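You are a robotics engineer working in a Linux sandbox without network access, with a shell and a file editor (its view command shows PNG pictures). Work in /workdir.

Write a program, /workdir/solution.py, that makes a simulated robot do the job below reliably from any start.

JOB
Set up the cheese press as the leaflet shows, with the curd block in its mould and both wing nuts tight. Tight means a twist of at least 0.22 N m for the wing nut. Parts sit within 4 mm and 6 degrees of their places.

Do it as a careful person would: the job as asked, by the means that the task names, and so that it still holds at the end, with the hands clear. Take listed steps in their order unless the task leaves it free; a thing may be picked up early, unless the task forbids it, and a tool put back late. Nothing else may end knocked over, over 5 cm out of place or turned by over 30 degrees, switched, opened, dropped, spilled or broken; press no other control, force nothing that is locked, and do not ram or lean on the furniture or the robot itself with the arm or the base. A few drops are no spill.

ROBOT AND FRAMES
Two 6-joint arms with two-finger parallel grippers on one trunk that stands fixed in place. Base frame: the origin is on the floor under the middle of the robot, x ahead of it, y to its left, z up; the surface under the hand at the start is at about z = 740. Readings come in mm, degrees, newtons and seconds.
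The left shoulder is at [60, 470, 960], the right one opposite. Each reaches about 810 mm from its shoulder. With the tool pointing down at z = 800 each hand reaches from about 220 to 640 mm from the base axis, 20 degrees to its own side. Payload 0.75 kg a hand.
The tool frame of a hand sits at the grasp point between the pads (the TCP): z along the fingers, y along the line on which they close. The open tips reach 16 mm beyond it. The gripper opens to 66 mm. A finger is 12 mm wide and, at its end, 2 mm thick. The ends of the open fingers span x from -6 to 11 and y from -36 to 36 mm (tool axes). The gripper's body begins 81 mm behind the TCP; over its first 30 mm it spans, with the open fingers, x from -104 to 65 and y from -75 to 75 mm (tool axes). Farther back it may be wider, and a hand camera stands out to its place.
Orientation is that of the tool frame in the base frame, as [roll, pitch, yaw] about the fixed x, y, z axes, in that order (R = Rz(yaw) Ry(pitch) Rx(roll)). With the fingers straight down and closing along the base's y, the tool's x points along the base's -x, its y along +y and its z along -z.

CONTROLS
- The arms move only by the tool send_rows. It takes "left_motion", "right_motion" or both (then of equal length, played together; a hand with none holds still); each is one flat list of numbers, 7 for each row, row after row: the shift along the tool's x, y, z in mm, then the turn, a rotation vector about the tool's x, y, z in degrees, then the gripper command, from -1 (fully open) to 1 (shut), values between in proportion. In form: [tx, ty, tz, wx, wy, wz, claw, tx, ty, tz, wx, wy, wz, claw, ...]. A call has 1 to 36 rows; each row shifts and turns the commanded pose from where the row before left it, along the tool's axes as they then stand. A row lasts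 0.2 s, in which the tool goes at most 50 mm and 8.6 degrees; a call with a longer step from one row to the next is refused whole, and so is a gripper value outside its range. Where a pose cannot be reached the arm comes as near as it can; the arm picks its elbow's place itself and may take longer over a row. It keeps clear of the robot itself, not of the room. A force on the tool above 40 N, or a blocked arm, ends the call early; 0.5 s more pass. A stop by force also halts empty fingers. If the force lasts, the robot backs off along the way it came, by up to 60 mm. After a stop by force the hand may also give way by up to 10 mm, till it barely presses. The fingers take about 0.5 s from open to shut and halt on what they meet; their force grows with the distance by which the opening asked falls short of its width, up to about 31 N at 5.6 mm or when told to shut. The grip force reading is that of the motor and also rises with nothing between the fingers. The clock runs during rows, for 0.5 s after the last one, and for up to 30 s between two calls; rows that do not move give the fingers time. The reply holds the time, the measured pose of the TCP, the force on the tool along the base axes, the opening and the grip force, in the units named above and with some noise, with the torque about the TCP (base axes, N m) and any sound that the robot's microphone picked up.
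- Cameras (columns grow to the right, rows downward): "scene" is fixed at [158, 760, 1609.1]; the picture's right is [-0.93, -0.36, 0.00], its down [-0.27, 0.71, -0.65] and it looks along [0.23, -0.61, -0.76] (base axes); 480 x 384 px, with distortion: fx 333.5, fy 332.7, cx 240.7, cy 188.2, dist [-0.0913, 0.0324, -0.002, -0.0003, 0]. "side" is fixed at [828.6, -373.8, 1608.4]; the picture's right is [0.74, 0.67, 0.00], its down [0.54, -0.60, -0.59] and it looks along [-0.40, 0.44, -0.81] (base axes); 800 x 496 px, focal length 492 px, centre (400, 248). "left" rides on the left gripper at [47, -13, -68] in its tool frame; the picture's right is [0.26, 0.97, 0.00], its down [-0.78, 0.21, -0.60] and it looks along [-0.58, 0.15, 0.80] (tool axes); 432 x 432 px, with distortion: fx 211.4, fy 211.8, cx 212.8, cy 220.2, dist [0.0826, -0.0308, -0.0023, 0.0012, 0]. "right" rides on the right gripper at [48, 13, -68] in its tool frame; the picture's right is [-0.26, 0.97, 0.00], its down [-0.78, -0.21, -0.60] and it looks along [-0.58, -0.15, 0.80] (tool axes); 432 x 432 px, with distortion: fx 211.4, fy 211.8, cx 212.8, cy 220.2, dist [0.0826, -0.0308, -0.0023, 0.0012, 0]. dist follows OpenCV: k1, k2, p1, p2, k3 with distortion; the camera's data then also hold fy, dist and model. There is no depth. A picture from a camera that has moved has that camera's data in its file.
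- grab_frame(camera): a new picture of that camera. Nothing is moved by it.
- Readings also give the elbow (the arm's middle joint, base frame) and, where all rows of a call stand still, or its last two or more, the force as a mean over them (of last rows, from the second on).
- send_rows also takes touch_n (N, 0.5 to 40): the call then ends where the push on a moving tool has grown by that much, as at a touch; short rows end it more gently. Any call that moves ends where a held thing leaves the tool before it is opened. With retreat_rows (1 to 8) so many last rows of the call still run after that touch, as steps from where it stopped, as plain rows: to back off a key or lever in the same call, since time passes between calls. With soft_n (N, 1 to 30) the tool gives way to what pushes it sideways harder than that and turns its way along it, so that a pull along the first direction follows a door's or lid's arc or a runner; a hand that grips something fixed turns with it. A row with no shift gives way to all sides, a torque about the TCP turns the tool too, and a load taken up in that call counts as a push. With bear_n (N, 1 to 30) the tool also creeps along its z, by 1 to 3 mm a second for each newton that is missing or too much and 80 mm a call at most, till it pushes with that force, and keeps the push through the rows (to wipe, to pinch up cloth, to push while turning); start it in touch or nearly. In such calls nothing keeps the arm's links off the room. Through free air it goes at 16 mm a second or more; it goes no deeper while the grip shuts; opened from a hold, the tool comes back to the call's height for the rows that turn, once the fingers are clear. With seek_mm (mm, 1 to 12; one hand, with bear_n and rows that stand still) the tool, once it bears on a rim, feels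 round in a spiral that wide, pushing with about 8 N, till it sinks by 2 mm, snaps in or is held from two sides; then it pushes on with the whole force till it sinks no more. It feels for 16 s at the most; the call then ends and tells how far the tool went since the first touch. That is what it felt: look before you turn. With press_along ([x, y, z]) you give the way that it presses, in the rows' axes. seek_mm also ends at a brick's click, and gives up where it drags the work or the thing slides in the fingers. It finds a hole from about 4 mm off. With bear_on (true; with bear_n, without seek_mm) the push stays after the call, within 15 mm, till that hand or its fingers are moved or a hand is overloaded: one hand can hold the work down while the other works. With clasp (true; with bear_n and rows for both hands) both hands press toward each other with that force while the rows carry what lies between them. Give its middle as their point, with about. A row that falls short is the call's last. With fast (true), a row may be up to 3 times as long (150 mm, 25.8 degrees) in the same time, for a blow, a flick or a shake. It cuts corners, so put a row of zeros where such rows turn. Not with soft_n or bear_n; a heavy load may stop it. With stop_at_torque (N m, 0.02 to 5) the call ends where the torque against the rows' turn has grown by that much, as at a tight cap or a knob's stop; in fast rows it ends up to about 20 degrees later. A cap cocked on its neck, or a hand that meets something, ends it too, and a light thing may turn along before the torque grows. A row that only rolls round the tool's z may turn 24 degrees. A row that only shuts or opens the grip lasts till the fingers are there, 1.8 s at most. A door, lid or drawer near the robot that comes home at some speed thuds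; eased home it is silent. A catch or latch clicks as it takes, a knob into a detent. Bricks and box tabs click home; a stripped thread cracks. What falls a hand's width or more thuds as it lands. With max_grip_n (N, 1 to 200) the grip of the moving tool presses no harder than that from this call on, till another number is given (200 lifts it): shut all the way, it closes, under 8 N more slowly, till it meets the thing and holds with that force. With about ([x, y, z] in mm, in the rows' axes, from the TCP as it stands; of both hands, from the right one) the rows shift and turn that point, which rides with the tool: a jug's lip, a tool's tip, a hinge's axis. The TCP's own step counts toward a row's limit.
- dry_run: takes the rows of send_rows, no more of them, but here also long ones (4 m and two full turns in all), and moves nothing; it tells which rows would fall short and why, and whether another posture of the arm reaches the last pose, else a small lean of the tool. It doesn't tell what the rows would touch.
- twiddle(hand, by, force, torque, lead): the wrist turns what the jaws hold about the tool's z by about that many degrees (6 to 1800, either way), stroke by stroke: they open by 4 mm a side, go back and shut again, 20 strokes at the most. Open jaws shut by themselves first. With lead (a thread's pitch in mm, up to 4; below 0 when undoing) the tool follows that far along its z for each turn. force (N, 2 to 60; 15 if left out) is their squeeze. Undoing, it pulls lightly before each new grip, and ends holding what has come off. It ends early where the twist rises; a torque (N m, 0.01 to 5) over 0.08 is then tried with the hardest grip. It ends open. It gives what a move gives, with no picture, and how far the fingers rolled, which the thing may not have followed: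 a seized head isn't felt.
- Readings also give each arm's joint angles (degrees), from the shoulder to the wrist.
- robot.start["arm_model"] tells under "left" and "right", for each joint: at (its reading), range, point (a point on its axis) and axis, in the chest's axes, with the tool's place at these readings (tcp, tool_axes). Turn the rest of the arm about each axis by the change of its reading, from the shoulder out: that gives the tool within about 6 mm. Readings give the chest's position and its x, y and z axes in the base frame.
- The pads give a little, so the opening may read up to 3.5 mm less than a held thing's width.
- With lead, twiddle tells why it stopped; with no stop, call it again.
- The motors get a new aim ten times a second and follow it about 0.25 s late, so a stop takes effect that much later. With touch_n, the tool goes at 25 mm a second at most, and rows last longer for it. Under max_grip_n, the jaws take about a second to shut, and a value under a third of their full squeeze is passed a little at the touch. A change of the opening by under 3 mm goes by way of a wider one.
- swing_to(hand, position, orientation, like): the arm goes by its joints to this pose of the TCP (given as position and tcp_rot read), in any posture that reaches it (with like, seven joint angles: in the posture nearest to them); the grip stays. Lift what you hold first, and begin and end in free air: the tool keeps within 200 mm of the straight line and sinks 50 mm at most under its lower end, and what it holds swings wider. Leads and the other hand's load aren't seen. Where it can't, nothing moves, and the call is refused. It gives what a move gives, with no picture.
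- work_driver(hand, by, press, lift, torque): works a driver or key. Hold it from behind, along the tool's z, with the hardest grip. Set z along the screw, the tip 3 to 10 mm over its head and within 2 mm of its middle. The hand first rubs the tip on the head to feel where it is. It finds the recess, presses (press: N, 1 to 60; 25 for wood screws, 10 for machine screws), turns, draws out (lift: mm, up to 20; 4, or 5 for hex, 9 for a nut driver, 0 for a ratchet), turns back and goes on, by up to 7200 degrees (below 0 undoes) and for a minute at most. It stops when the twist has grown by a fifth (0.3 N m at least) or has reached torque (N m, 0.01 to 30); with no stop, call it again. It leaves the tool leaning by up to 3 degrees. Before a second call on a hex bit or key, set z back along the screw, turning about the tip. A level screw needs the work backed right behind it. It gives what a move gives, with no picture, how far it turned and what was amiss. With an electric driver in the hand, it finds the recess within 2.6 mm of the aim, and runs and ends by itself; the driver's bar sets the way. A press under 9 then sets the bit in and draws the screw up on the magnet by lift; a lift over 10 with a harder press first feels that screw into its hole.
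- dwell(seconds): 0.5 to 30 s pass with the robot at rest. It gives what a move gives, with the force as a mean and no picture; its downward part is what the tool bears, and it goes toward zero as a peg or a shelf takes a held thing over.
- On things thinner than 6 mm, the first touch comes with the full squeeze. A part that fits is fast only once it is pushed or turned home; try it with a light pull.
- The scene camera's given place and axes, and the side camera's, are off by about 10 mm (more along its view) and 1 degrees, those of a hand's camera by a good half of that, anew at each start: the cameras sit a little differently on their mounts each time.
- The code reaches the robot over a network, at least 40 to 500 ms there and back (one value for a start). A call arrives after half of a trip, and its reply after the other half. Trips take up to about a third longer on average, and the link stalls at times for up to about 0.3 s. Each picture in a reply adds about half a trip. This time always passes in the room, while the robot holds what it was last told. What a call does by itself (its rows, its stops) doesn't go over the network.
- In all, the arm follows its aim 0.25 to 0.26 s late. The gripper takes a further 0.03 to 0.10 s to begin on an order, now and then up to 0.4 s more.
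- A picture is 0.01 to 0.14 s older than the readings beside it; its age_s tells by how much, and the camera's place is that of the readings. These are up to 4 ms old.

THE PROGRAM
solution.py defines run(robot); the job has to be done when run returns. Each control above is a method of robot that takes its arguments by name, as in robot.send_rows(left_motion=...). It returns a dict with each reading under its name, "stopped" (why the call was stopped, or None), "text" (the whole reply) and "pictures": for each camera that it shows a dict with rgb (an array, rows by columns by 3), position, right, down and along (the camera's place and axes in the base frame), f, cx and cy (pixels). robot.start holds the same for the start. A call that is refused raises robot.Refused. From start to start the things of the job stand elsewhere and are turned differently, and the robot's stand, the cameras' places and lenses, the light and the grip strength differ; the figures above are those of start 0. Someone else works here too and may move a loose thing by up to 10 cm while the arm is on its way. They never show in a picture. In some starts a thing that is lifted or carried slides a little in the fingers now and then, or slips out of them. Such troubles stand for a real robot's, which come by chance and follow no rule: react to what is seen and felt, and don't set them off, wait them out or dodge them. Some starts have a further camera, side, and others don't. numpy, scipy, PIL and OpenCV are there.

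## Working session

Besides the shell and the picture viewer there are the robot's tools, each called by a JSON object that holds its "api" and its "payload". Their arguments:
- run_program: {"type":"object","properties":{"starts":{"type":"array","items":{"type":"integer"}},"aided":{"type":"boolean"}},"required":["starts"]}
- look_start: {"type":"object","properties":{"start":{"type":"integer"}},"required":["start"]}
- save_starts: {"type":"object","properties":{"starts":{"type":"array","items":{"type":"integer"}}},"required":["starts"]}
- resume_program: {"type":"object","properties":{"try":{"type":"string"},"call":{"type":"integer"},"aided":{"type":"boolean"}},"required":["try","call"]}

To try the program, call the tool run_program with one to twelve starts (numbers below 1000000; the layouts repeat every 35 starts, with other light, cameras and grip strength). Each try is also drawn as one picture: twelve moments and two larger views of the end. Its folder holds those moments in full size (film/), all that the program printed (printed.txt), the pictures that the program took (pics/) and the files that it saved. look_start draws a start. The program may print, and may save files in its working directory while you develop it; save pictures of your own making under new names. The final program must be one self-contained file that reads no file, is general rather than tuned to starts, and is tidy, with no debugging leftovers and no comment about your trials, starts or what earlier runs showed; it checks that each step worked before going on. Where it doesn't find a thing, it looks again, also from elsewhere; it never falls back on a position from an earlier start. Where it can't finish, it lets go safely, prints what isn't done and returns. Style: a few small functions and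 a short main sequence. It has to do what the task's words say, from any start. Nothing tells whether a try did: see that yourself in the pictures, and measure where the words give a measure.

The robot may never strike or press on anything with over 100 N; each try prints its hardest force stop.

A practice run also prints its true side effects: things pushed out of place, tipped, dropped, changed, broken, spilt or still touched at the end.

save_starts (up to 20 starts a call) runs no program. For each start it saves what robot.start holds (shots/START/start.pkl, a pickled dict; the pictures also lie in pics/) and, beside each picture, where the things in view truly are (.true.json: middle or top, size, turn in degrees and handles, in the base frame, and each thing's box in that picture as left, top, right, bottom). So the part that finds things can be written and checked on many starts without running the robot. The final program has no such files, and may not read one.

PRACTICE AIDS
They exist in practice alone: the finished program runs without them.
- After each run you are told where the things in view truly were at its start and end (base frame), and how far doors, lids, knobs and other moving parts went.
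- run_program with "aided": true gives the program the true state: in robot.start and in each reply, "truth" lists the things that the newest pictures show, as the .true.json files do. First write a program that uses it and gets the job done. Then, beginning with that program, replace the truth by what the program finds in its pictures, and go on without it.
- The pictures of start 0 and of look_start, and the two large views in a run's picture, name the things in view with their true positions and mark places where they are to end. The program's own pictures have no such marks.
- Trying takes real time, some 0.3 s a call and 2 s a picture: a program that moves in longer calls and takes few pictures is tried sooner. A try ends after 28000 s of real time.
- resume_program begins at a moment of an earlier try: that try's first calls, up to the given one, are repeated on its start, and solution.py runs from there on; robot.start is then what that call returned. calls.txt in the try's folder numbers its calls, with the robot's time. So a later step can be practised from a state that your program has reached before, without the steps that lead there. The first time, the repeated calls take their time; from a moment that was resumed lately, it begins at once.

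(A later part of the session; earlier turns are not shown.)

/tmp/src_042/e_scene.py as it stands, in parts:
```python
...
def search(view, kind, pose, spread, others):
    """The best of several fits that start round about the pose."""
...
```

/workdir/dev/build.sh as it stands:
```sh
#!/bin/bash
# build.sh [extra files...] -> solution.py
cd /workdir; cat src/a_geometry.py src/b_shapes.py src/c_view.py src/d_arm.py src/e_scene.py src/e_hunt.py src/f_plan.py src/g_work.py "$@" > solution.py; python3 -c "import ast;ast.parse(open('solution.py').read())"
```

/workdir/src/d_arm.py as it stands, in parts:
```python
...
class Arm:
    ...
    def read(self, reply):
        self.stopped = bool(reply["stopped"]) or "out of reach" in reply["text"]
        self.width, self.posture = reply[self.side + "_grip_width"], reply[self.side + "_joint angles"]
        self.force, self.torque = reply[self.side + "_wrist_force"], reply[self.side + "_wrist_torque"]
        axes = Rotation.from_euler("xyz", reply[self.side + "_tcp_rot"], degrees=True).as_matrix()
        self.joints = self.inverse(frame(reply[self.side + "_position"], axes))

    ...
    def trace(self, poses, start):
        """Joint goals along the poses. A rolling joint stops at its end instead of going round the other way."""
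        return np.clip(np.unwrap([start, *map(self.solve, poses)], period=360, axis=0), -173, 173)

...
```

{"api": "run_program", "payload": {"starts": [148,201,202,204,206,208,210,213,215,219,222,226], "aided": true}}

```text
start 148: the program ran to its end; ended at 1164 s after 737 calls; force stops 0; side effects: none; picture: runs/043_start148/film.png
truly, at the start (base frame, mm): press base middle [401.0, -17.0, 827.0], turned -50.0 degrees; drain grid middle [636.0, 206.0, 746.0], turned 10.0 degrees; cheese mould middle [389.0, 223.0, 765.0], turned -177.0 degrees; curd block middle [434.0, 375.0, 772.0], turned -174.0 degrees; press block middle [526.0, -240.0, 760.0], turned -12.0 degrees; cross bar middle [653.0, -451.0, 749.0], turned 74.0 degrees; spacer sleeve middle [630.0, -281.0, 750.0], turned 105.0 degrees; spacer sleeve middle [416.0, -260.0, 750.0], turned 116.0 degrees; wing nut middle [597.0, -20.0, 752.0], turned 59.0 degrees; wing nut middle [267.0, -309.0, 752.0], turned 76.0 degrees; curd board middle [457.0, 338.0, 746.0], turned -73.0 degrees
truly, at the end (base frame, mm): press base middle [338.0, -52.0, 827.0], turned -50.0 degrees; drain grid middle [338.0, -51.0, 781.0], turned -49.0 degrees; cheese mould middle [337.0, -52.0, 812.0], turned 130.0 degrees; curd block middle [338.0, -51.0, 807.0], turned 131.0 degrees; press block middle [336.0, -52.0, 847.0], turned 131.0 degrees; cross bar middle [338.0, -51.0, 876.0], turned -50.0 degrees; spacer sleeve middle [282.0, 15.0, 895.0], turned 117.0 degrees; spacer sleeve middle [395.0, -119.0, 895.0], turned 153.0 degrees; wing nut middle [281.0, 15.0, 917.0], turned -53.0 degrees; wing nut middle [395.0, -119.0, 917.0], turned -147.0 degrees; curd board middle [457.0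, 338.0, 746.0], turned -73.0 degrees
The press is set up.

start 201: the program ran to its end; ended at 1344 s after 853 calls; force stops 0; side effects: none; picture: runs/043_start201/film.png
truly, at the start (base frame, mm): press base middle [519.0, 45.0, 827.0], turned -78.0 degrees; drain grid middle [607.0, 298.0, 746.0], turned 101.0 degrees; cheese mould middle [481.0, 293.0, 765.0], turned 92.0 degrees; curd block middle [514.0, 522.0, 767.0], turned -69.0 degrees; press block middle [379.0, -344.0, 760.0], turned -154.0 degrees; cross bar middle [656.0, -272.0, 749.0], turned 114.0 degrees; spacer sleeve middle [434.0, -199.0, 750.0], turned -135.0 degrees; spacer sleeve middle [494.0, -174.0, 750.0], turned 164.0 degrees; wing nut middle [335.0, 92.0, 752.0], turned -19.0 degrees; wing nut middle [687.0, 108.0, 752.0], turned 110.0 degrees
truly, at the end (base frame, mm): press base middle [344.0, -44.0, 827.0], turned -51.0 degrees; drain grid middle [344.0, -43.0, 781.0], turned 129.0 degrees; cheese mould middle [343.0, -44.0, 812.0], turned 129.0 degrees; curd block middle [342.0, -46.0, 807.0], turned 129.0 degrees; press block middle [343.0, -44.0, 847.0], turned -51.0 degrees; cross bar middle [343.0, -43.0, 876.0], turned -51.0 degrees; spacer sleeve middle [289.0, 25.0, 895.0], turned -166.0 degrees; spacer sleeve middle [399.0, -112.0, 895.0], turned -162.0 degrees; wing nut middle [399.0, -112.0, 917.0], turned -130.0 degrees; wing nut middle [289.0, 25.0, 917.0], turned 159.0 degrees; curd board middle [468.0, 445.0, 746.0], turned -106.0 degrees
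Trying again: the curd does not show where it was.
Trying again: the fingers do not get round the nut.
The press is set up.

start 202: the program ran to its end; ended at 1415 s after 874 calls; force stops 0; side effects: none; picture: runs/043_start202/film.png
truly, at the start (base frame, mm): press base middle [451.0, 102.0, 827.0], turned 22.0 degrees; drain grid middle [321.0, 294.0, 746.0], turned 110.0 degrees; cheese mould middle [522.0, 324.0, 765.0], turned -83.0 degrees; curd block middle [631.0, 323.0, 760.0], turned -114.0 degrees; press block middle [282.0, -133.0, 760.0], turned 69.0 degrees; cross bar middle [659.0, -162.0, 749.0], turned -75.0 degrees; spacer sleeve middle [627.0, 82.0, 750.0], turned 112.0 degrees; spacer sleeve middle [503.0, -180.0, 750.0], turned 28.0 degrees; wing nut middle [376.0, -88.0, 752.0], turned -11.0 degrees; wing nut middle [568.0, -104.0, 752.0], turned 63.0 degrees; curd board middle [520.0, 470.0, 746.0], turned -90.0 degrees
truly, at the end (base frame, mm): press base middle [326.0, -52.0, 827.0], turned 123.0 degrees; drain grid middle [326.0, -51.0, 781.0], turned -57.0 degrees; cheese mould middle [325.0, -52.0, 812.0], turned -57.0 degrees; curd block middle [326.0, -49.0, 807.0], turned 123.0 degrees; press block middle [324.0, -52.0, 847.0], turned 123.0 degrees; cross bar middle [325.0, -52.0, 876.0], turned 123.0 degrees; spacer sleeve middle [277.0, 21.0, 895.0], turned 84.0 degrees; spacer sleeve middle [373.0, -127.0, 895.0], turned 114.0 degrees; wing nut middle [374.0, -126.0, 917.0], turned -142.0 degrees; wing nut middle [278.0, 21.0, 917.0], turned -71.0 degrees; curd board middle [520.0, 470.0, 746.0], turned -90.0 degrees
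Trying again: the bar does not show where it was.
The press is set up.

start 204: the program ran to its end; ended at 1384 s after 831 calls; force stops 0; side effects: none; picture: runs/043_start204/film.png
truly, at the start (base frame, mm): press base middle [529.0, -9.0, 827.0], turned 96.0 degrees; drain grid middle [586.0, 198.0, 746.0], turned -87.0 degrees; cheese mould middle [364.0, 216.0, 765.0], turned 122.0 degrees; curd block middle [605.0, 194.0, 772.0], turned 92.0 degrees; press block middle [345.0, -45.0, 760.0], turned 143.0 degrees; cross bar middle [648.0, -312.0, 749.0], turned -91.0 degrees; spacer sleeve middle [467.0, -328.0, 750.0], turned -159.0 degrees; spacer sleeve middle [544.0, -286.0, 750.0], turned -69.0 degrees; wing nut middle [506.0, -236.0, 752.0], turned -17.0 degrees; wing nut middle [686.0, -107.0, 752.0], turned 112.0 degrees; curd board middle [520.0, 370.0, 746.0], turned -90.0 degrees
truly, at the end (base frame, mm): press base middle [337.0, -44.0, 827.0], turned 127.0 degrees; drain grid middle [338.0, -45.0, 781.0], turned -53.0 degrees; cheese mould middle [336.0, -43.0, 812.0], turned 128.0 degrees; curd block middle [337.0, -43.0, 807.0], turned -52.0 degrees; press block middle [336.0, -45.0, 847.0], turned 127.0 degrees; cross bar middle [336.0, -45.0, 876.0], turned -53.0 degrees; spacer sleeve middle [283.0, 26.0, 895.0], turned 92.0 degrees; spacer sleeve middle [389.0, -114.0, 895.0], turned 88.0 degrees; wing nut middle [390.0, -114.0, 917.0], turned -138.0 degrees; wing nut middle [283.0, 26.0, 917.0], turned -65.0 degrees; curd board middle [520.0, 370.0, 746.0], turned -90.0 degrees
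Trying again: the block has moved.
The press is set up.

start 206: the program ran to its end; ended at 1432 s after 858 calls; force stops 0; side effects: none; picture: runs/043_start206/film.png
truly, at the start (base frame, mm): press base middle [405.0, 62.0, 827.0], turned 178.0 degrees; drain grid middle [529.0, 250.0, 746.0], turned -101.0 degrees; cheese mould middle [295.0, 238.0, 765.0], turned -118.0 degrees; curd block middle [526.0, 236.0, 772.0], turned -59.0 degrees; press block middle [515.0, -185.0, 760.0], turned -154.0 degrees; cross bar middle [696.0, -267.0, 749.0], turned -61.0 degrees; spacer sleeve middle [386.0, -165.0, 750.0], turned 66.0 degrees; spacer sleeve middle [488.0, -451.0, 750.0], turned 162.0 degrees; wing nut middle [402.0, -260.0, 752.0], turned -147.0 degrees; wing nut middle [321.0, -115.0, 752.0], turned -86.0 degrees; curd board middle [470.0, 370.0, 746.0], turned -90.0 degrees
truly, at the end (base frame, mm): press base middle [346.0, -46.0, 827.0], turned 126.0 degrees; drain grid middle [347.0, -47.0, 781.0], turned -54.0 degrees; cheese mould middle [346.0, -47.0, 812.0], turned 126.0 degrees; curd block middle [347.0, -46.0, 807.0], turned 127.0 degrees; press block middle [346.0, -47.0, 847.0], turned -54.0 degrees; cross bar middle [346.0, -47.0, 876.0], turned -54.0 degrees; spacer sleeve middle [294.0, 24.0, 895.0], turned -16.0 degrees; spacer sleeve middle [398.0, -117.0, 895.0], turned -41.0 degrees; wing nut middle [398.0, -117.0, 917.0], turned 30.0 degrees; wing nut middle [294.0, 25.0, 917.0], turned -76.0 degrees; curd board middle [470.0, 370.0, 746.0], turned -90.0 degrees
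The press is set up.

start 208: the program ran to its end; ended at 1394 s after 843 calls; force stops 0; side effects: none; picture: runs/043_start208/film.png
truly, at the start (base frame, mm): press base middle [426.0, 59.0, 827.0], turned 167.0 degrees; drain grid middle [632.0, 158.0, 746.0], turned -89.0 degrees; cheese mould middle [413.0, 269.0, 765.0], turned -66.0 degrees; curd block middle [662.0, 367.0, 767.0], turned 93.0 degrees; press block middle [343.0, -433.0, 760.0], turned 1.0 degrees; cross bar middle [422.0, -134.0, 749.0], turned -2.0 degrees; spacer sleeve middle [596.0, -288.0, 750.0], turned 83.0 degrees; spacer sleeve middle [239.0, -182.0, 750.0], turned -154.0 degrees; wing nut middle [499.0, -243.0, 752.0], turned -77.0 degrees; wing nut middle [434.0, -240.0, 752.0], turned -44.0 degrees; curd board middle [560.0, 379.0, 746.0], turned -117.0 degrees
truly, at the end (base frame, mm): press base middle [349.0, -42.0, 827.0], turned 127.0 degrees; drain grid middle [349.0, -41.0, 781.0], turned -52.0 degrees; cheese mould middle [349.0, -43.0, 812.0], turned 127.0 degrees; curd block middle [349.0, -39.0, 807.0], turned -53.0 degrees; press block middle [349.0, -42.0, 847.0], turned 127.0 degrees; cross bar middle [349.0, -42.0, 876.0], turned 127.0 degrees; spacer sleeve middle [402.0, -113.0, 895.0], turned -76.0 degrees; spacer sleeve middle [296.0, 28.0, 895.0], turned 88.0 degrees; wing nut middle [296.0, 28.0, 917.0], turned 114.0 degrees; wing nut middle [403.0, -112.0, 917.0], turned 37.0 degrees; curd board middle [560.0, 379.0, 746.0], turned -117.0 degrees
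Trying again: the fingers do not get round the grid.
Trying again: the fingers do not get round the grid.
Trying again: the fingers do not get round the grid.
The press is set up.

start 210: the program ran to its end; ended at 1180 s after 786 calls; force stops 0; side effects: none; picture: runs/043_start210/film.png
truly, at the start (base frame, mm): press base middle [501.0, 45.0, 827.0], turned 8.0 degrees; drain grid middle [525.0, 228.0, 746.0], turned -131.0 degrees; cheese mould middle [449.0, 363.0, 765.0], turned 28.0 degrees; curd block middle [459.0, 534.0, 772.0], turned 130.0 degrees; press block middle [301.0, -108.0, 760.0], turned -159.0 degrees; cross bar middle [376.0, -235.0, 749.0], turned -2.0 degrees; spacer sleeve middle [551.0, -316.0, 750.0], turned 72.0 degrees; spacer sleeve middle [250.0, 99.0, 750.0], turned -51.0 degrees; wing nut middle [332.0, 134.0, 752.0], turned -102.0 degrees; wing nut middle [548.0, -208.0, 752.0], turned 49.0 degrees
truly, at the end (base frame, mm): press base middle [338.0, -55.0, 827.0], turned -53.0 degrees; drain grid middle [337.0, -54.0, 781.0], turned 127.0 degrees; cheese mould middle [339.0, -55.0, 812.0], turned 127.0 degrees; curd block middle [340.0, -56.0, 807.0], turned -53.0 degrees; press block middle [339.0, -55.0, 847.0], turned 127.0 degrees; cross bar middle [337.0, -55.0, 876.0], turned 127.0 degrees; spacer sleeve middle [389.0, -125.0, 895.0], turned -144.0 degrees; spacer sleeve middle [285.0, 15.0, 895.0], turned -76.0 degrees; wing nut middle [285.0, 16.0, 917.0], turned -12.0 degrees; wing nut middle [390.0, -125.0, 917.0], turned -134.0 degrees; curd board middle [533.0, 516.0, 746.0], turned -76.0 degrees
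Trying again: the mould has moved.
Trying again: the curd cannot reach its seat in this grip.
The press is set up.

start 213: the program ran to its end; ended at 1210 s after 790 calls; force stops 0; side effects: none; picture: runs/043_start213/film.png
truly, at the start (base frame, mm): press base middle [537.0, 21.0, 827.0], turned 97.0 degrees; drain grid middle [303.0, 96.0, 746.0], turned 120.0 degrees; cheese mould middle [472.0, 255.0, 765.0], turned 68.0 degrees; curd block middle [571.0, 462.0, 766.0], turned 162.0 degrees; press block middle [412.0, -317.0, 760.0], turned -6.0 degrees; cross bar middle [542.0, -196.0, 749.0], turned 172.0 degrees; spacer sleeve middle [285.0, -221.0, 750.0], turned -63.0 degrees; spacer sleeve middle [593.0, -279.0, 750.0], turned -113.0 degrees; wing nut middle [384.0, -26.0, 752.0], turned 124.0 degrees; wing nut middle [283.0, -139.0, 752.0], turned 137.0 degrees
truly, at the end (base frame, mm): press base middle [337.0, -47.0, 827.0], turned 127.0 degrees; drain grid middle [338.0, -46.0, 781.0], turned 126.0 degrees; cheese mould middle [338.0, -46.0, 812.0], turned 126.0 degrees; curd block middle [337.0, -45.0, 807.0], turned -54.0 degrees; press block middle [339.0, -47.0, 847.0], turned 126.0 degrees; cross bar middle [338.0, -47.0, 876.0], turned 126.0 degrees; spacer sleeve middle [286.0, 23.0, 895.0], turned 92.0 degrees; spacer sleeve middle [390.0, -118.0, 895.0], turned 159.0 degrees; wing nut middle [285.0, 24.0, 917.0], turned 108.0 degrees; wing nut middle [390.0, -118.0, 917.0], turned 42.0 degrees; curd board middle [512.0, 383.0, 746.0], turned -83.0 degrees
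Trying again: the curd has shifted in the fingers.
The press is set up.

start 215: the program ran to its end; ended at 1203 s after 795 calls; force stops 1, the hardest at 47 N; side effects: none; picture: runs/043_start215/film.png
truly, at the start (base frame, mm): press base middle [321.0, 78.0, 827.0], turned -11.0 degrees; drain grid middle [524.0, 240.0, 746.0], turned 78.0 degrees; cheese mould middle [392.0, 336.0, 765.0], turned -63.0 degrees; curd block middle [588.0, 407.0, 772.0], turned 105.0 degrees; press block middle [377.0, -127.0, 760.0], turned -92.0 degrees; cross bar middle [406.0, -370.0, 749.0], turned 8.0 degrees; spacer sleeve middle [510.0, 41.0, 750.0], turned 100.0 degrees; spacer sleeve middle [458.0, -227.0, 750.0], turned 140.0 degrees; wing nut middle [522.0, 88.0, 752.0], turned -177.0 degrees; wing nut middle [460.0, -119.0, 752.0], turned 152.0 degrees; curd board middle [551.0, 429.0, 746.0], turned -58.0 degrees; leaflet middle [754.0, 116.0, 873.0], turned -89.0 degrees
truly, at the end (base frame, mm): press base middle [335.0, -53.0, 827.0], turned -50.0 degrees; drain grid middle [334.0, -52.0, 781.0], turned -50.0 degrees; cheese mould middle [334.0, -52.0, 812.0], turned 130.0 degrees; curd block middle [334.0, -52.0, 807.0], turned -50.0 degrees; press block middle [334.0, -52.0, 847.0], turned -50.0 degrees; cross bar middle [334.0, -53.0, 876.0], turned -50.0 degrees; spacer sleeve middle [278.0, 15.0, 895.0], turned 77.0 degrees; spacer sleeve middle [391.0, -120.0, 895.0], turned -178.0 degrees; wing nut middle [278.0, 14.0, 917.0], turned 178.0 degrees; wing nut middle [391.0, -120.0, 917.0], turned 49.0 degrees; curd board middle [551.0, 429.0, 746.0], turned -58.0 degrees
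Trying again: the fingers do not get round the bar.
The press is set up.

start 219: the program ran to its end; ended at 1148 s after 769 calls; force stops 0; side effects: none; picture: runs/043_start219/film.png
truly, at the start (base frame, mm): press base middle [428.0, -19.0, 827.0], turned -44.0 degrees; drain grid middle [547.0, 215.0, 746.0], turned -112.0 degrees; cheese mould middle [417.0, 257.0, 765.0], turned 10.0 degrees; curd block middle [545.0, 205.0, 772.0], turned -139.0 degrees; press block middle [449.0, -232.0, 760.0], turned -87.0 degrees; cross bar middle [414.0, -475.0, 749.0], turned 131.0 degrees; spacer sleeve middle [607.0, -57.0, 750.0], turned 118.0 degrees; spacer sleeve middle [388.0, -206.0, 750.0], turned -129.0 degrees; wing nut middle [561.0, -252.0, 752.0], turned 10.0 degrees; wing nut middle [316.0, -233.0, 752.0], turned 12.0 degrees; curd board middle [470.0, 370.0, 746.0], turned -90.0 degrees
truly, at the end (base frame, mm): press base middle [339.0, -50.0, 827.0], turned -52.0 degrees; drain grid middle [340.0, -49.0, 781.0], turned -52.0 degrees; cheese mould middle [341.0, -51.0, 812.0], turned -52.0 degrees; curd block middle [340.0, -50.0, 807.0], turned 128.0 degrees; press block middle [340.0, -51.0, 847.0], turned -52.0 degrees; cross bar middle [339.0, -50.0, 876.0], turned -52.0 degrees; spacer sleeve middle [285.0, 18.0, 895.0], turned 154.0 degrees; spacer sleeve middle [393.0, -120.0, 895.0], turned 90.0 degrees; wing nut middle [394.0, -119.0, 917.0], turned -138.0 degrees; wing nut middle [285.0, 19.0, 917.0], turned -83.0 degrees; curd board middle [470.0, 370.0, 746.0], turned -90.0 degrees
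Trying again: the curd was not caught.
Trying again: the arm was held up.
Trying again: the base does not show where it was.
The press is set up.

start 222: the program ran to its end; ended at 1335 s after 806 calls; force stops 0; side effects: none; picture: runs/043_start222/film.png
truly, at the start (base frame, mm): press base middle [338.0, -15.0, 827.0], turned -174.0 degrees; drain grid middle [510.0, 151.0, 746.0], turned -70.0 degrees; cheese mould middle [339.0, 142.0, 765.0], turned 19.0 degrees; curd block middle [502.0, 334.0, 768.0], turned 75.0 degrees; press block middle [603.0, -59.0, 760.0], turned 89.0 degrees; cross bar middle [674.0, -306.0, 749.0], turned -47.0 degrees; spacer sleeve middle [372.0, -189.0, 750.0], turned -82.0 degrees; spacer sleeve middle [402.0, -254.0, 750.0], turned -150.0 degrees; wing nut middle [426.0, -381.0, 752.0], turned 128.0 degrees; wing nut middle [509.0, -221.0, 752.0], turned 56.0 degrees
truly, at the end (base frame, mm): press base middle [339.0, -45.0, 827.0], turned 128.0 degrees; drain grid middle [339.0, -44.0, 781.0], turned -52.0 degrees; cheese mould middle [338.0, -45.0, 812.0], turned 128.0 degrees; curd block middle [339.0, -43.0, 807.0], turned 128.0 degrees; press block middle [337.0, -45.0, 847.0], turned -52.0 degrees; cross bar middle [339.0, -46.0, 876.0], turned -52.0 degrees; spacer sleeve middle [285.0, 24.0, 895.0], turned -16.0 degrees; spacer sleeve middle [392.0, -115.0, 895.0], turned -168.0 degrees; wing nut middle [285.0, 25.0, 917.0], turned 107.0 degrees; wing nut middle [393.0, -114.0, 917.0], turned -131.0 degrees
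Trying again: the block has shifted in the fingers.
The press is set up.

start 226: the program ran to its end; ended at 1381 s after 872 calls; force stops 0; side effects: none; picture: runs/043_start226/film.png
truly, at the start (base frame, mm): press base middle [436.0, 149.0, 827.0], turned 177.0 degrees; drain grid middle [408.0, 326.0, 746.0], turned -173.0 degrees; cheese mould middle [641.0, 80.0, 765.0], turned 102.0 degrees; curd block middle [316.0, 344.0, 767.0], turned -45.0 degrees; press block middle [510.0, -310.0, 760.0], turned -172.0 degrees; cross bar middle [638.0, -170.0, 749.0], turned 95.0 degrees; spacer sleeve middle [507.0, -127.0, 750.0], turned -107.0 degrees; spacer sleeve middle [398.0, -330.0, 750.0], turned 134.0 degrees; wing nut middle [424.0, -65.0, 752.0], turned -140.0 degrees; wing nut middle [428.0, 11.0, 752.0], turned 11.0 degrees
truly, at the end (base frame, mm): press base middle [332.0, -47.0, 827.0], turned 123.0 degrees; drain grid middle [332.0, -47.0, 781.0], turned -57.0 degrees; cheese mould middle [332.0, -47.0, 812.0], turned -57.0 degrees; curd block middle [332.0, -48.0, 807.0], turned 122.0 degrees; press block middle [332.0, -48.0, 847.0], turned -57.0 degrees; cross bar middle [332.0, -47.0, 876.0], turned -57.0 degrees; spacer sleeve middle [284.0, 27.0, 895.0], turned 60.0 degrees; spacer sleeve middle [380.0, -121.0, 895.0], turned 13.0 degrees; wing nut middle [380.0, -121.0, 917.0], turned 37.0 degrees; wing nut middle [285.0, 27.0, 917.0], turned -1.0 degrees; curd board middle [520.0, 470.0, 746.0], turned -90.0 degrees
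Trying again: the fingers do not get round the grid.
Trying again: the bar does not show where it was.
The press is set up.
```

```bash
cd /workdir; grep -A22 "persist tighten" runs/043_start215/trace.txt | cut -c1-130 | head -75; python3 - <<'E'
import re,glob,numpy as np
np.set_printoptions(suppress=True,precision=2,linewidth=200)
for f in sorted(glob.glob('runs/043*/trace.txt')):
    L=open(f).read().split('\n'); out=[]; cur=[]
    for l in L:
        m=re.search(r'tight j6 (\S+).* M(\S+) lag',l)
        if m: cur.append((float(m.group(1)),float(m.group(2))))
        elif 'roll' in l and cur:
            c=np.array(cur); out.append('%.2f/%.2f(n%d,%.0f)'%(np.median(c[:3,1]),c[-1,1],len(c),c[-1,0]-c[0,0])); cur=[]
    print(f[5:17],*out)
E
```

```text
 672  persist tighten 1
 672   tighten
 673    straddle
 676     aligned True [0.5 1.2 0.1 -0.0 -0.3 -0.3] [-0.4 -1.5 -0.4 -0.1 0.4 0.2]
 678     NUT nut [0.3 1.7 0.4 0.0 0.0 -6.7] q0.67 sh0.95 
 682     sunk [-2.2 -0.4 0.7] F [-0.1 -1.1 1.0]
 685      tight j6 -55.4 [280.4 14.6 924.6] F[-2.2 4.1 -0.9] M-0.02 lag 0.3 w26.2
 686      tight j6 -49.4 [280.2 14.5 924.7] F[-0.9 3.4 -0.3] M0.04 lag 0.3 w26.2
 687      tight j6 -43.1 [280.5 13.5 923.8] F[-4.0 4.5 -0.8] M0.00 lag -0.0 w26.2
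 688      tight j6 -40.2 [280.3 13.3 923.8] F[-0.6 2.6 -0.2] M0.05 lag 0.1 w26.2
 689      tight j6 -37.5 [280.0 13.8 923.8] F[-2.8 6.0 -0.2] M-0.01 lag 0.3 w26.1
 690      tight j6 -34.7 [280.3 13.5 923.7] F[-1.2 2.6 3.8] M0.11 lag 0.5 w26.1
 691      tight j6 -32.7 [280.1 13.5 923.7] F[-2.6 4.6 0.0] M0.20 lag 1.5 w26.1
 692      tight j6 -29.7 [280.2 13.3 923.7] F[-1.4 3.0 1.7] M0.23 lag 1.5 w26.5
 693      tight j6 -26.9 [280.1 13.2 923.7] F[-2.7 4.6 -0.3] M0.22 lag 1.6 w26.5
 694      tight j6 -24.4 [280.1 13.0 923.7] F[-2.2 4.1 0.6] M0.27 lag 2.1 w26.6
 695      tight j6 -21.6 [280.1 13.0 923.7] F[-1.9 2.7 -0.5] M0.33 lag 2.3 w26.7
 696      tight j6 -18.8 [280.0 12.9 923.6] F[-2.0 4.4 0.3] M0.34 lag 2.5 w27.0
 697      tight j6 -15.9 [280.0 12.7 923.6] F[-1.4 2.8 -0.1] M0.35 lag 2.6 w27.0
 698      tight j6 -13.3 [279.9 12.6 923.6] F[-2.0 3.9 0.0] M0.40 lag 3.0 w27.1
 698    roll 2245 j6 -13.3 [279.9 12.6 923.6] F[-2.0 3.9 0.0] M0.40 lag 3.0 w27.1
 699    STOP left stopped in row 2 (left hand): the held thing left the tool; the commanded pose is now the measured one
 701  persist tighten -1
 701   tighten
 701    straddle
 703     aligned True [0.1 0.5 0.2 -0.2 -0.1 -0.3] [0.1 -0.8 -0.3 -0.1 -0.1 0.2]
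 707     NUT nut [-4.7 5.2 2.7 0.2 -0.1 -3.3] q0.79 sh1.00 
 709     sunk [-0.4 -1.0 -0.3] F [0.3 1.2 2.0]
 712    STOP right stopped in row 11 (right hand): the torque grew by the amount asked; the commanded pose is now the measured one
 712    roll 2077 j6 -13.9 [392.4 -118.1 920.1] F[-1.9 -1.7 -1.1] M0.02 lag 0.0 w25.8
 713    straddle
 716     aligned True [-0.5 0.8 0.5 -0.3 0.1 -0.4] [0.4 -0.8 -0.8 0.4 -0.2 0.3]
 718     NUT nut [0.8 -0.9 0.2 -0.0 -0.1 -4.5] q0.65 sh1.00 
 721     sunk [-0.0 0.9 0.7] F [-1.0 0.4 0.9]
 723      tight j6 -27.5 [392.5 -114.9 925.1] F[-4.0 -3.1 -1.1] M0.01 lag 0.3 w25.5
 724      tight j6 -21.5 [392.6 -114.9 925.2] F[-4.4 -3.1 -0.4] M-0.01 lag 0.3 w25.5
 725      tight j6 -15.6 [392.7 -114.8 925.2] F[-3.8 -3.6 -0.6] M-0.02 lag 0.3 w25.5
 726      tight j6 -12.9 [393.0 -114.6 925.0] F[-2.5 -3.0 0.1] M0.04 lag 0.6 w25.7
 727      tight j6 -9.8 [392.4 -114.7 925.0] F[-5.2 -2.4 -0.2] M0.07 lag 0.5 w26.0
 728      tight j6 -7.5 [392.1 -114.6 925.1] F[-4.5 -4.2 -0.2] M0.20 lag 1.2 w26.5
 729      tight j6 -4.8 [392.3 -114.5 925.0] F[-5.2 -4.9 0.0] M0.21 lag 1.5 w26.9
 730      tight j6 -2.1 [392.5 -114.5 925.0] F[-3.2 -3.4 1.2] M0.20 lag 1.7 w26.8
 731      tight j6 1.1 [392.7 -114.6 925.0] F[-2.2 -2.9 1.5] M0.20 lag 1.5 w26.8
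 732      tight j6 4.4 [392.9 -114.4 925.0] F[-1.7 -0.4 1.5] M0.19 lag 1.2 w26.9
 733      tight j6 7.1 [392.9 -114.2 925.2] F[-2.7 -1.5 0.8] M0.20 lag 1.5 w27.0
--
 748  persist tighten 1
 748   tighten
 749    straddle
 751     aligned True [-0.2 0.7 0.2 -0.1 0.1 0.1] [0.1 -0.9 -0.2 0.1 -0.1 0.1]
 755     NUT nut [0.8 -0.7 -0.1 -0.0 0.0 -1.9] q0.72 sh0.95 
 757     sunk [0.3 -1.3 -12.1] F [1.5 -3.0 1.2]
 760      tight j6 -32.6 [280.2 13.2 914.9] F[-0.8 2.5 -1.0] M-0.03 lag 0.3 w25.7
 761      tight j6 -26.8 [280.3 13.0 915.1] F[-0.9 1.5 -0.7] M0.02 lag 0.5 w25.7
 762      tight j6 -20.5 [280.2 13.2 915.3] F[-0.7 2.2 -1.3] M-0.01 lag 0.1 w25.7
 763      tight j6 -17.8 [280.4 13.0 915.4] F[-0.7 2.8 -1.3] M-0.01 lag 0.4 w25.9
 764      tight j6 -16.1 [280.1 13.0 915.8] F[-1.2 1.1 -0.3] M0.14 lag 1.7 w26.3
 765      tight j6 -14.4 [280.4 12.9 915.9] F[0.7 -1.0 0.9] M0.45 lag 2.9 w27.6
 765    roll 2245 j6 -14.4 [280.4 12.9 915.9] F[0.7 -1.0 0.9] M0.45 lag 2.9 w27.6
 766    STOP left stopped in row 2 (left hand): the held thing left the tool; the commanded pose is now the measured one
 768  persist tighten -1
 768   tighten
 769    straddle
 771     aligned True [-0.3 0.5 0.0 0.1 0.0 -0.2] [0.2 -0.9 0.1 0.0 -0.3 0.1]
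 775     NUT nut [0.3 0.1 0.1 0.1 -0.0 0.2] q0.72 sh1.00 
 777     sunk [1.3 -0.8 -1.3] F [1.8 0.0 1.3]
 781      tight j6 20.1 [392.8 -115.9 922.8] F[3.1 2.9 0.1] M0.01 lag -0.2 w25.9
 782      tight j6 26.1 [392.3 -116.8 924.3] F[4.4 4.2 -0.2] M0.01 lag -0.2 w25.9
 783      tight j6 32.0 [392.3 -116.9 924.7] F[4.4 4.2 -1.3] M0.00 lag -0.1 w26.0
 784      tight j6 34.9 [392.9 -117.7 924.8] F[2.3 1.5 -1.4] M-0.01 lag -0.1 w26.0
 785      tight j6 37.2 [393.3 -118.2 924.9] F[4.9 5.5 0.3] M0.04 lag 0.6 w26.1
 786      tight j6 38.8 [393.3 -118.1 924.7] F[3.3 3.1 -2.5] M0.29 lag 2.0 w26.5
 787      tight j6 41.6 [393.3 -118.3 924.7] F[5.7 3.6 -0.7] M0.33 lag 2.2 w26.7
 788      tight j6 44.5 [393.1 -118.4 924.7] F[2.1 1.4 -4.6] M0.33 lag 2.3 w26.9
 789      tight j6 47.5 [393.2 -118.5 924.8] F[4.2 3.5 -1.3] M0.35 lag 2.3 w27.2
043_start148 0.03/0.39(n8,24) 0.02/0.37(n26,78) 0.00/0.36(n7,22) 0.01/0.39(n9,28)
043_start201 0.00/0.38(n15,45) 0.00/0.37(n21,63) -0.01/0.58(n7,20) 0.00/0.37(n9,28)
043_start202 0.00/0.37(n14,42) 0.03/0.36(n27,81) 0.00/0.40(n7,21) 0.02/0.37(n7,21)
043_start204 0.02/0.38(n13,40) -0.01/0.40(n25,75) 0.03/0.47(n7,21) 0.01/0.37(n8,24)
043_start206 0.01/0.41(n14,42) 0.00/0.38(n25,75) -0.01/0.39(n7,21) 0.01/0.38(n15,45)
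043_start208 0.01/0.36(n12,36) 0.02/0.36(n24,72) 0.00/0.69(n8,23) 0.00/0.39(n10,30)
043_start210 0.01/0.37(n12,36) 0.01/0.39(n25,75) 0.00/0.50(n7,20) 0.01/0.36(n6,19)
043_start213 0.04/0.38(n11,34) 0.06/0.38(n27,80) 0.01/0.46(n8,24) 0.02/0.41(n7,21)
043_start215 0.00/0.40(n14,42) -0.01/0.38(n23,69) -0.01/0.45(n6,18) 0.01/0.38(n10,30)
043_start219 0.03/0.42(n14,42) 0.02/0.38(n24,73) 0.01/0.44(n6,18) -0.01/0.38(n8,25)
043_start222 0.03/0.39(n13,39) 0.00/0.37(n22,66) 0.03/0.41(n7,21) 0.00/0.41(n9,27)
043_start226 0.04/0.37(n10,30) 0.01/0.36(n26,78) 0.00/0.53(n7,20) 0.01/0.36(n8,24)
```

```bash
cd /workdir; dev/build.sh; wc solution.py; python3 -m pyflakes solution.py 2>&1 | head; python3 - <<'E'
import ast,re,collections
s=open('/workdir/solution.py').read(); t=ast.parse(s)
words=collections.Counter(re.findall(r'[A-Za-z_]\w*',s))
for n in ast.walk(t):
    if isinstance(n,(ast.FunctionDef,ast.ClassDef)) and words[n.name]<2: print('unused',n.name)
    if isinstance(n,ast.Name) and isinstance(n.ctx,ast.Store) and words[n.id]<2: print('unused var',n.id)
    if isinstance(n,ast.Attribute) and isinstance(n.ctx,ast.Store) and words[n.attr]<2: print('unused attr',n.attr)
    if isinstance(n,ast.alias) and words[n.name.split('.')[-1]]<2 and not n.asname: print('unused import',n.name)
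print(max(map(len,s.split('\n'))), sum(len(l)>130 for l in s.split('\n')))
print(sorted(((n.end_lineno-n.lineno+1,n.name) for n in ast.walk(t) if isinstance(n,ast.FunctionDef)),reverse=True)[:12])
E
grep -n "#" solution.py | grep -v "# ---" | cut -c1-200; grep -n -i "truth\|open(\|pickle\|print(" solution.py
```

```text
 1768 11606 92343 solution.py
python3.13: No module named pyflakes
unused run
153 27
[(43, 'insert'), (31, 'guesses'), (29, 'calibrate'), (28, 'install'), (27, 'find'), (24, 'recover'), (23, 'pick'), (22, 'plan_push'), (22, 'plan_landing'), (22, '__init__'), (21, 'survey'), (20, 'tow')]
554:            if self.pose[2, 3] < pose[2, 3] - 1:  # each small move shakes the arm down as long as it is led that way
948:# Further grips, for parts that lie awkwardly: the cost, the width, where the pads are, and their turn about x and about z.
1176:# How well a seated part has to fit the picture, and by how much its height may seem off.
1330:        arm.sag = sag  # the fingertips may have dragged on the table
1379:        if abs(arm.pose[2, 1]) > 0.55:  # the part rests on the lower finger and has to slide off
1481:            if arm.pose[2, 3] > ready[2, 3] + 9 and arm.force[2] > 10:  # something stands out of the stack
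1622:        for arm in self.arms:  # the table fills most of these pictures
1740:                print(f"Trying again: {mishap}.")
1764:        print("The press is set up.")
1766:        print(f"Gave up: {reason}. Not done: {', '.join(step[0] for step in steps)}.")
```

```bash
cd /workdir; cp solution.py /tmp/final_044.py; cp -r src /tmp/src_044
md5sum solution.py; tail -5 solution.py
```

```text
141f6933def6906c3e5ea3d39c0729ca  solution.py
        print("The press is set up.")
    except Exception as reason:
        print(f"Gave up: {reason}. Not done: {', '.join(step[0] for step in steps)}.")
    finally:
        bench.withdraw()
```

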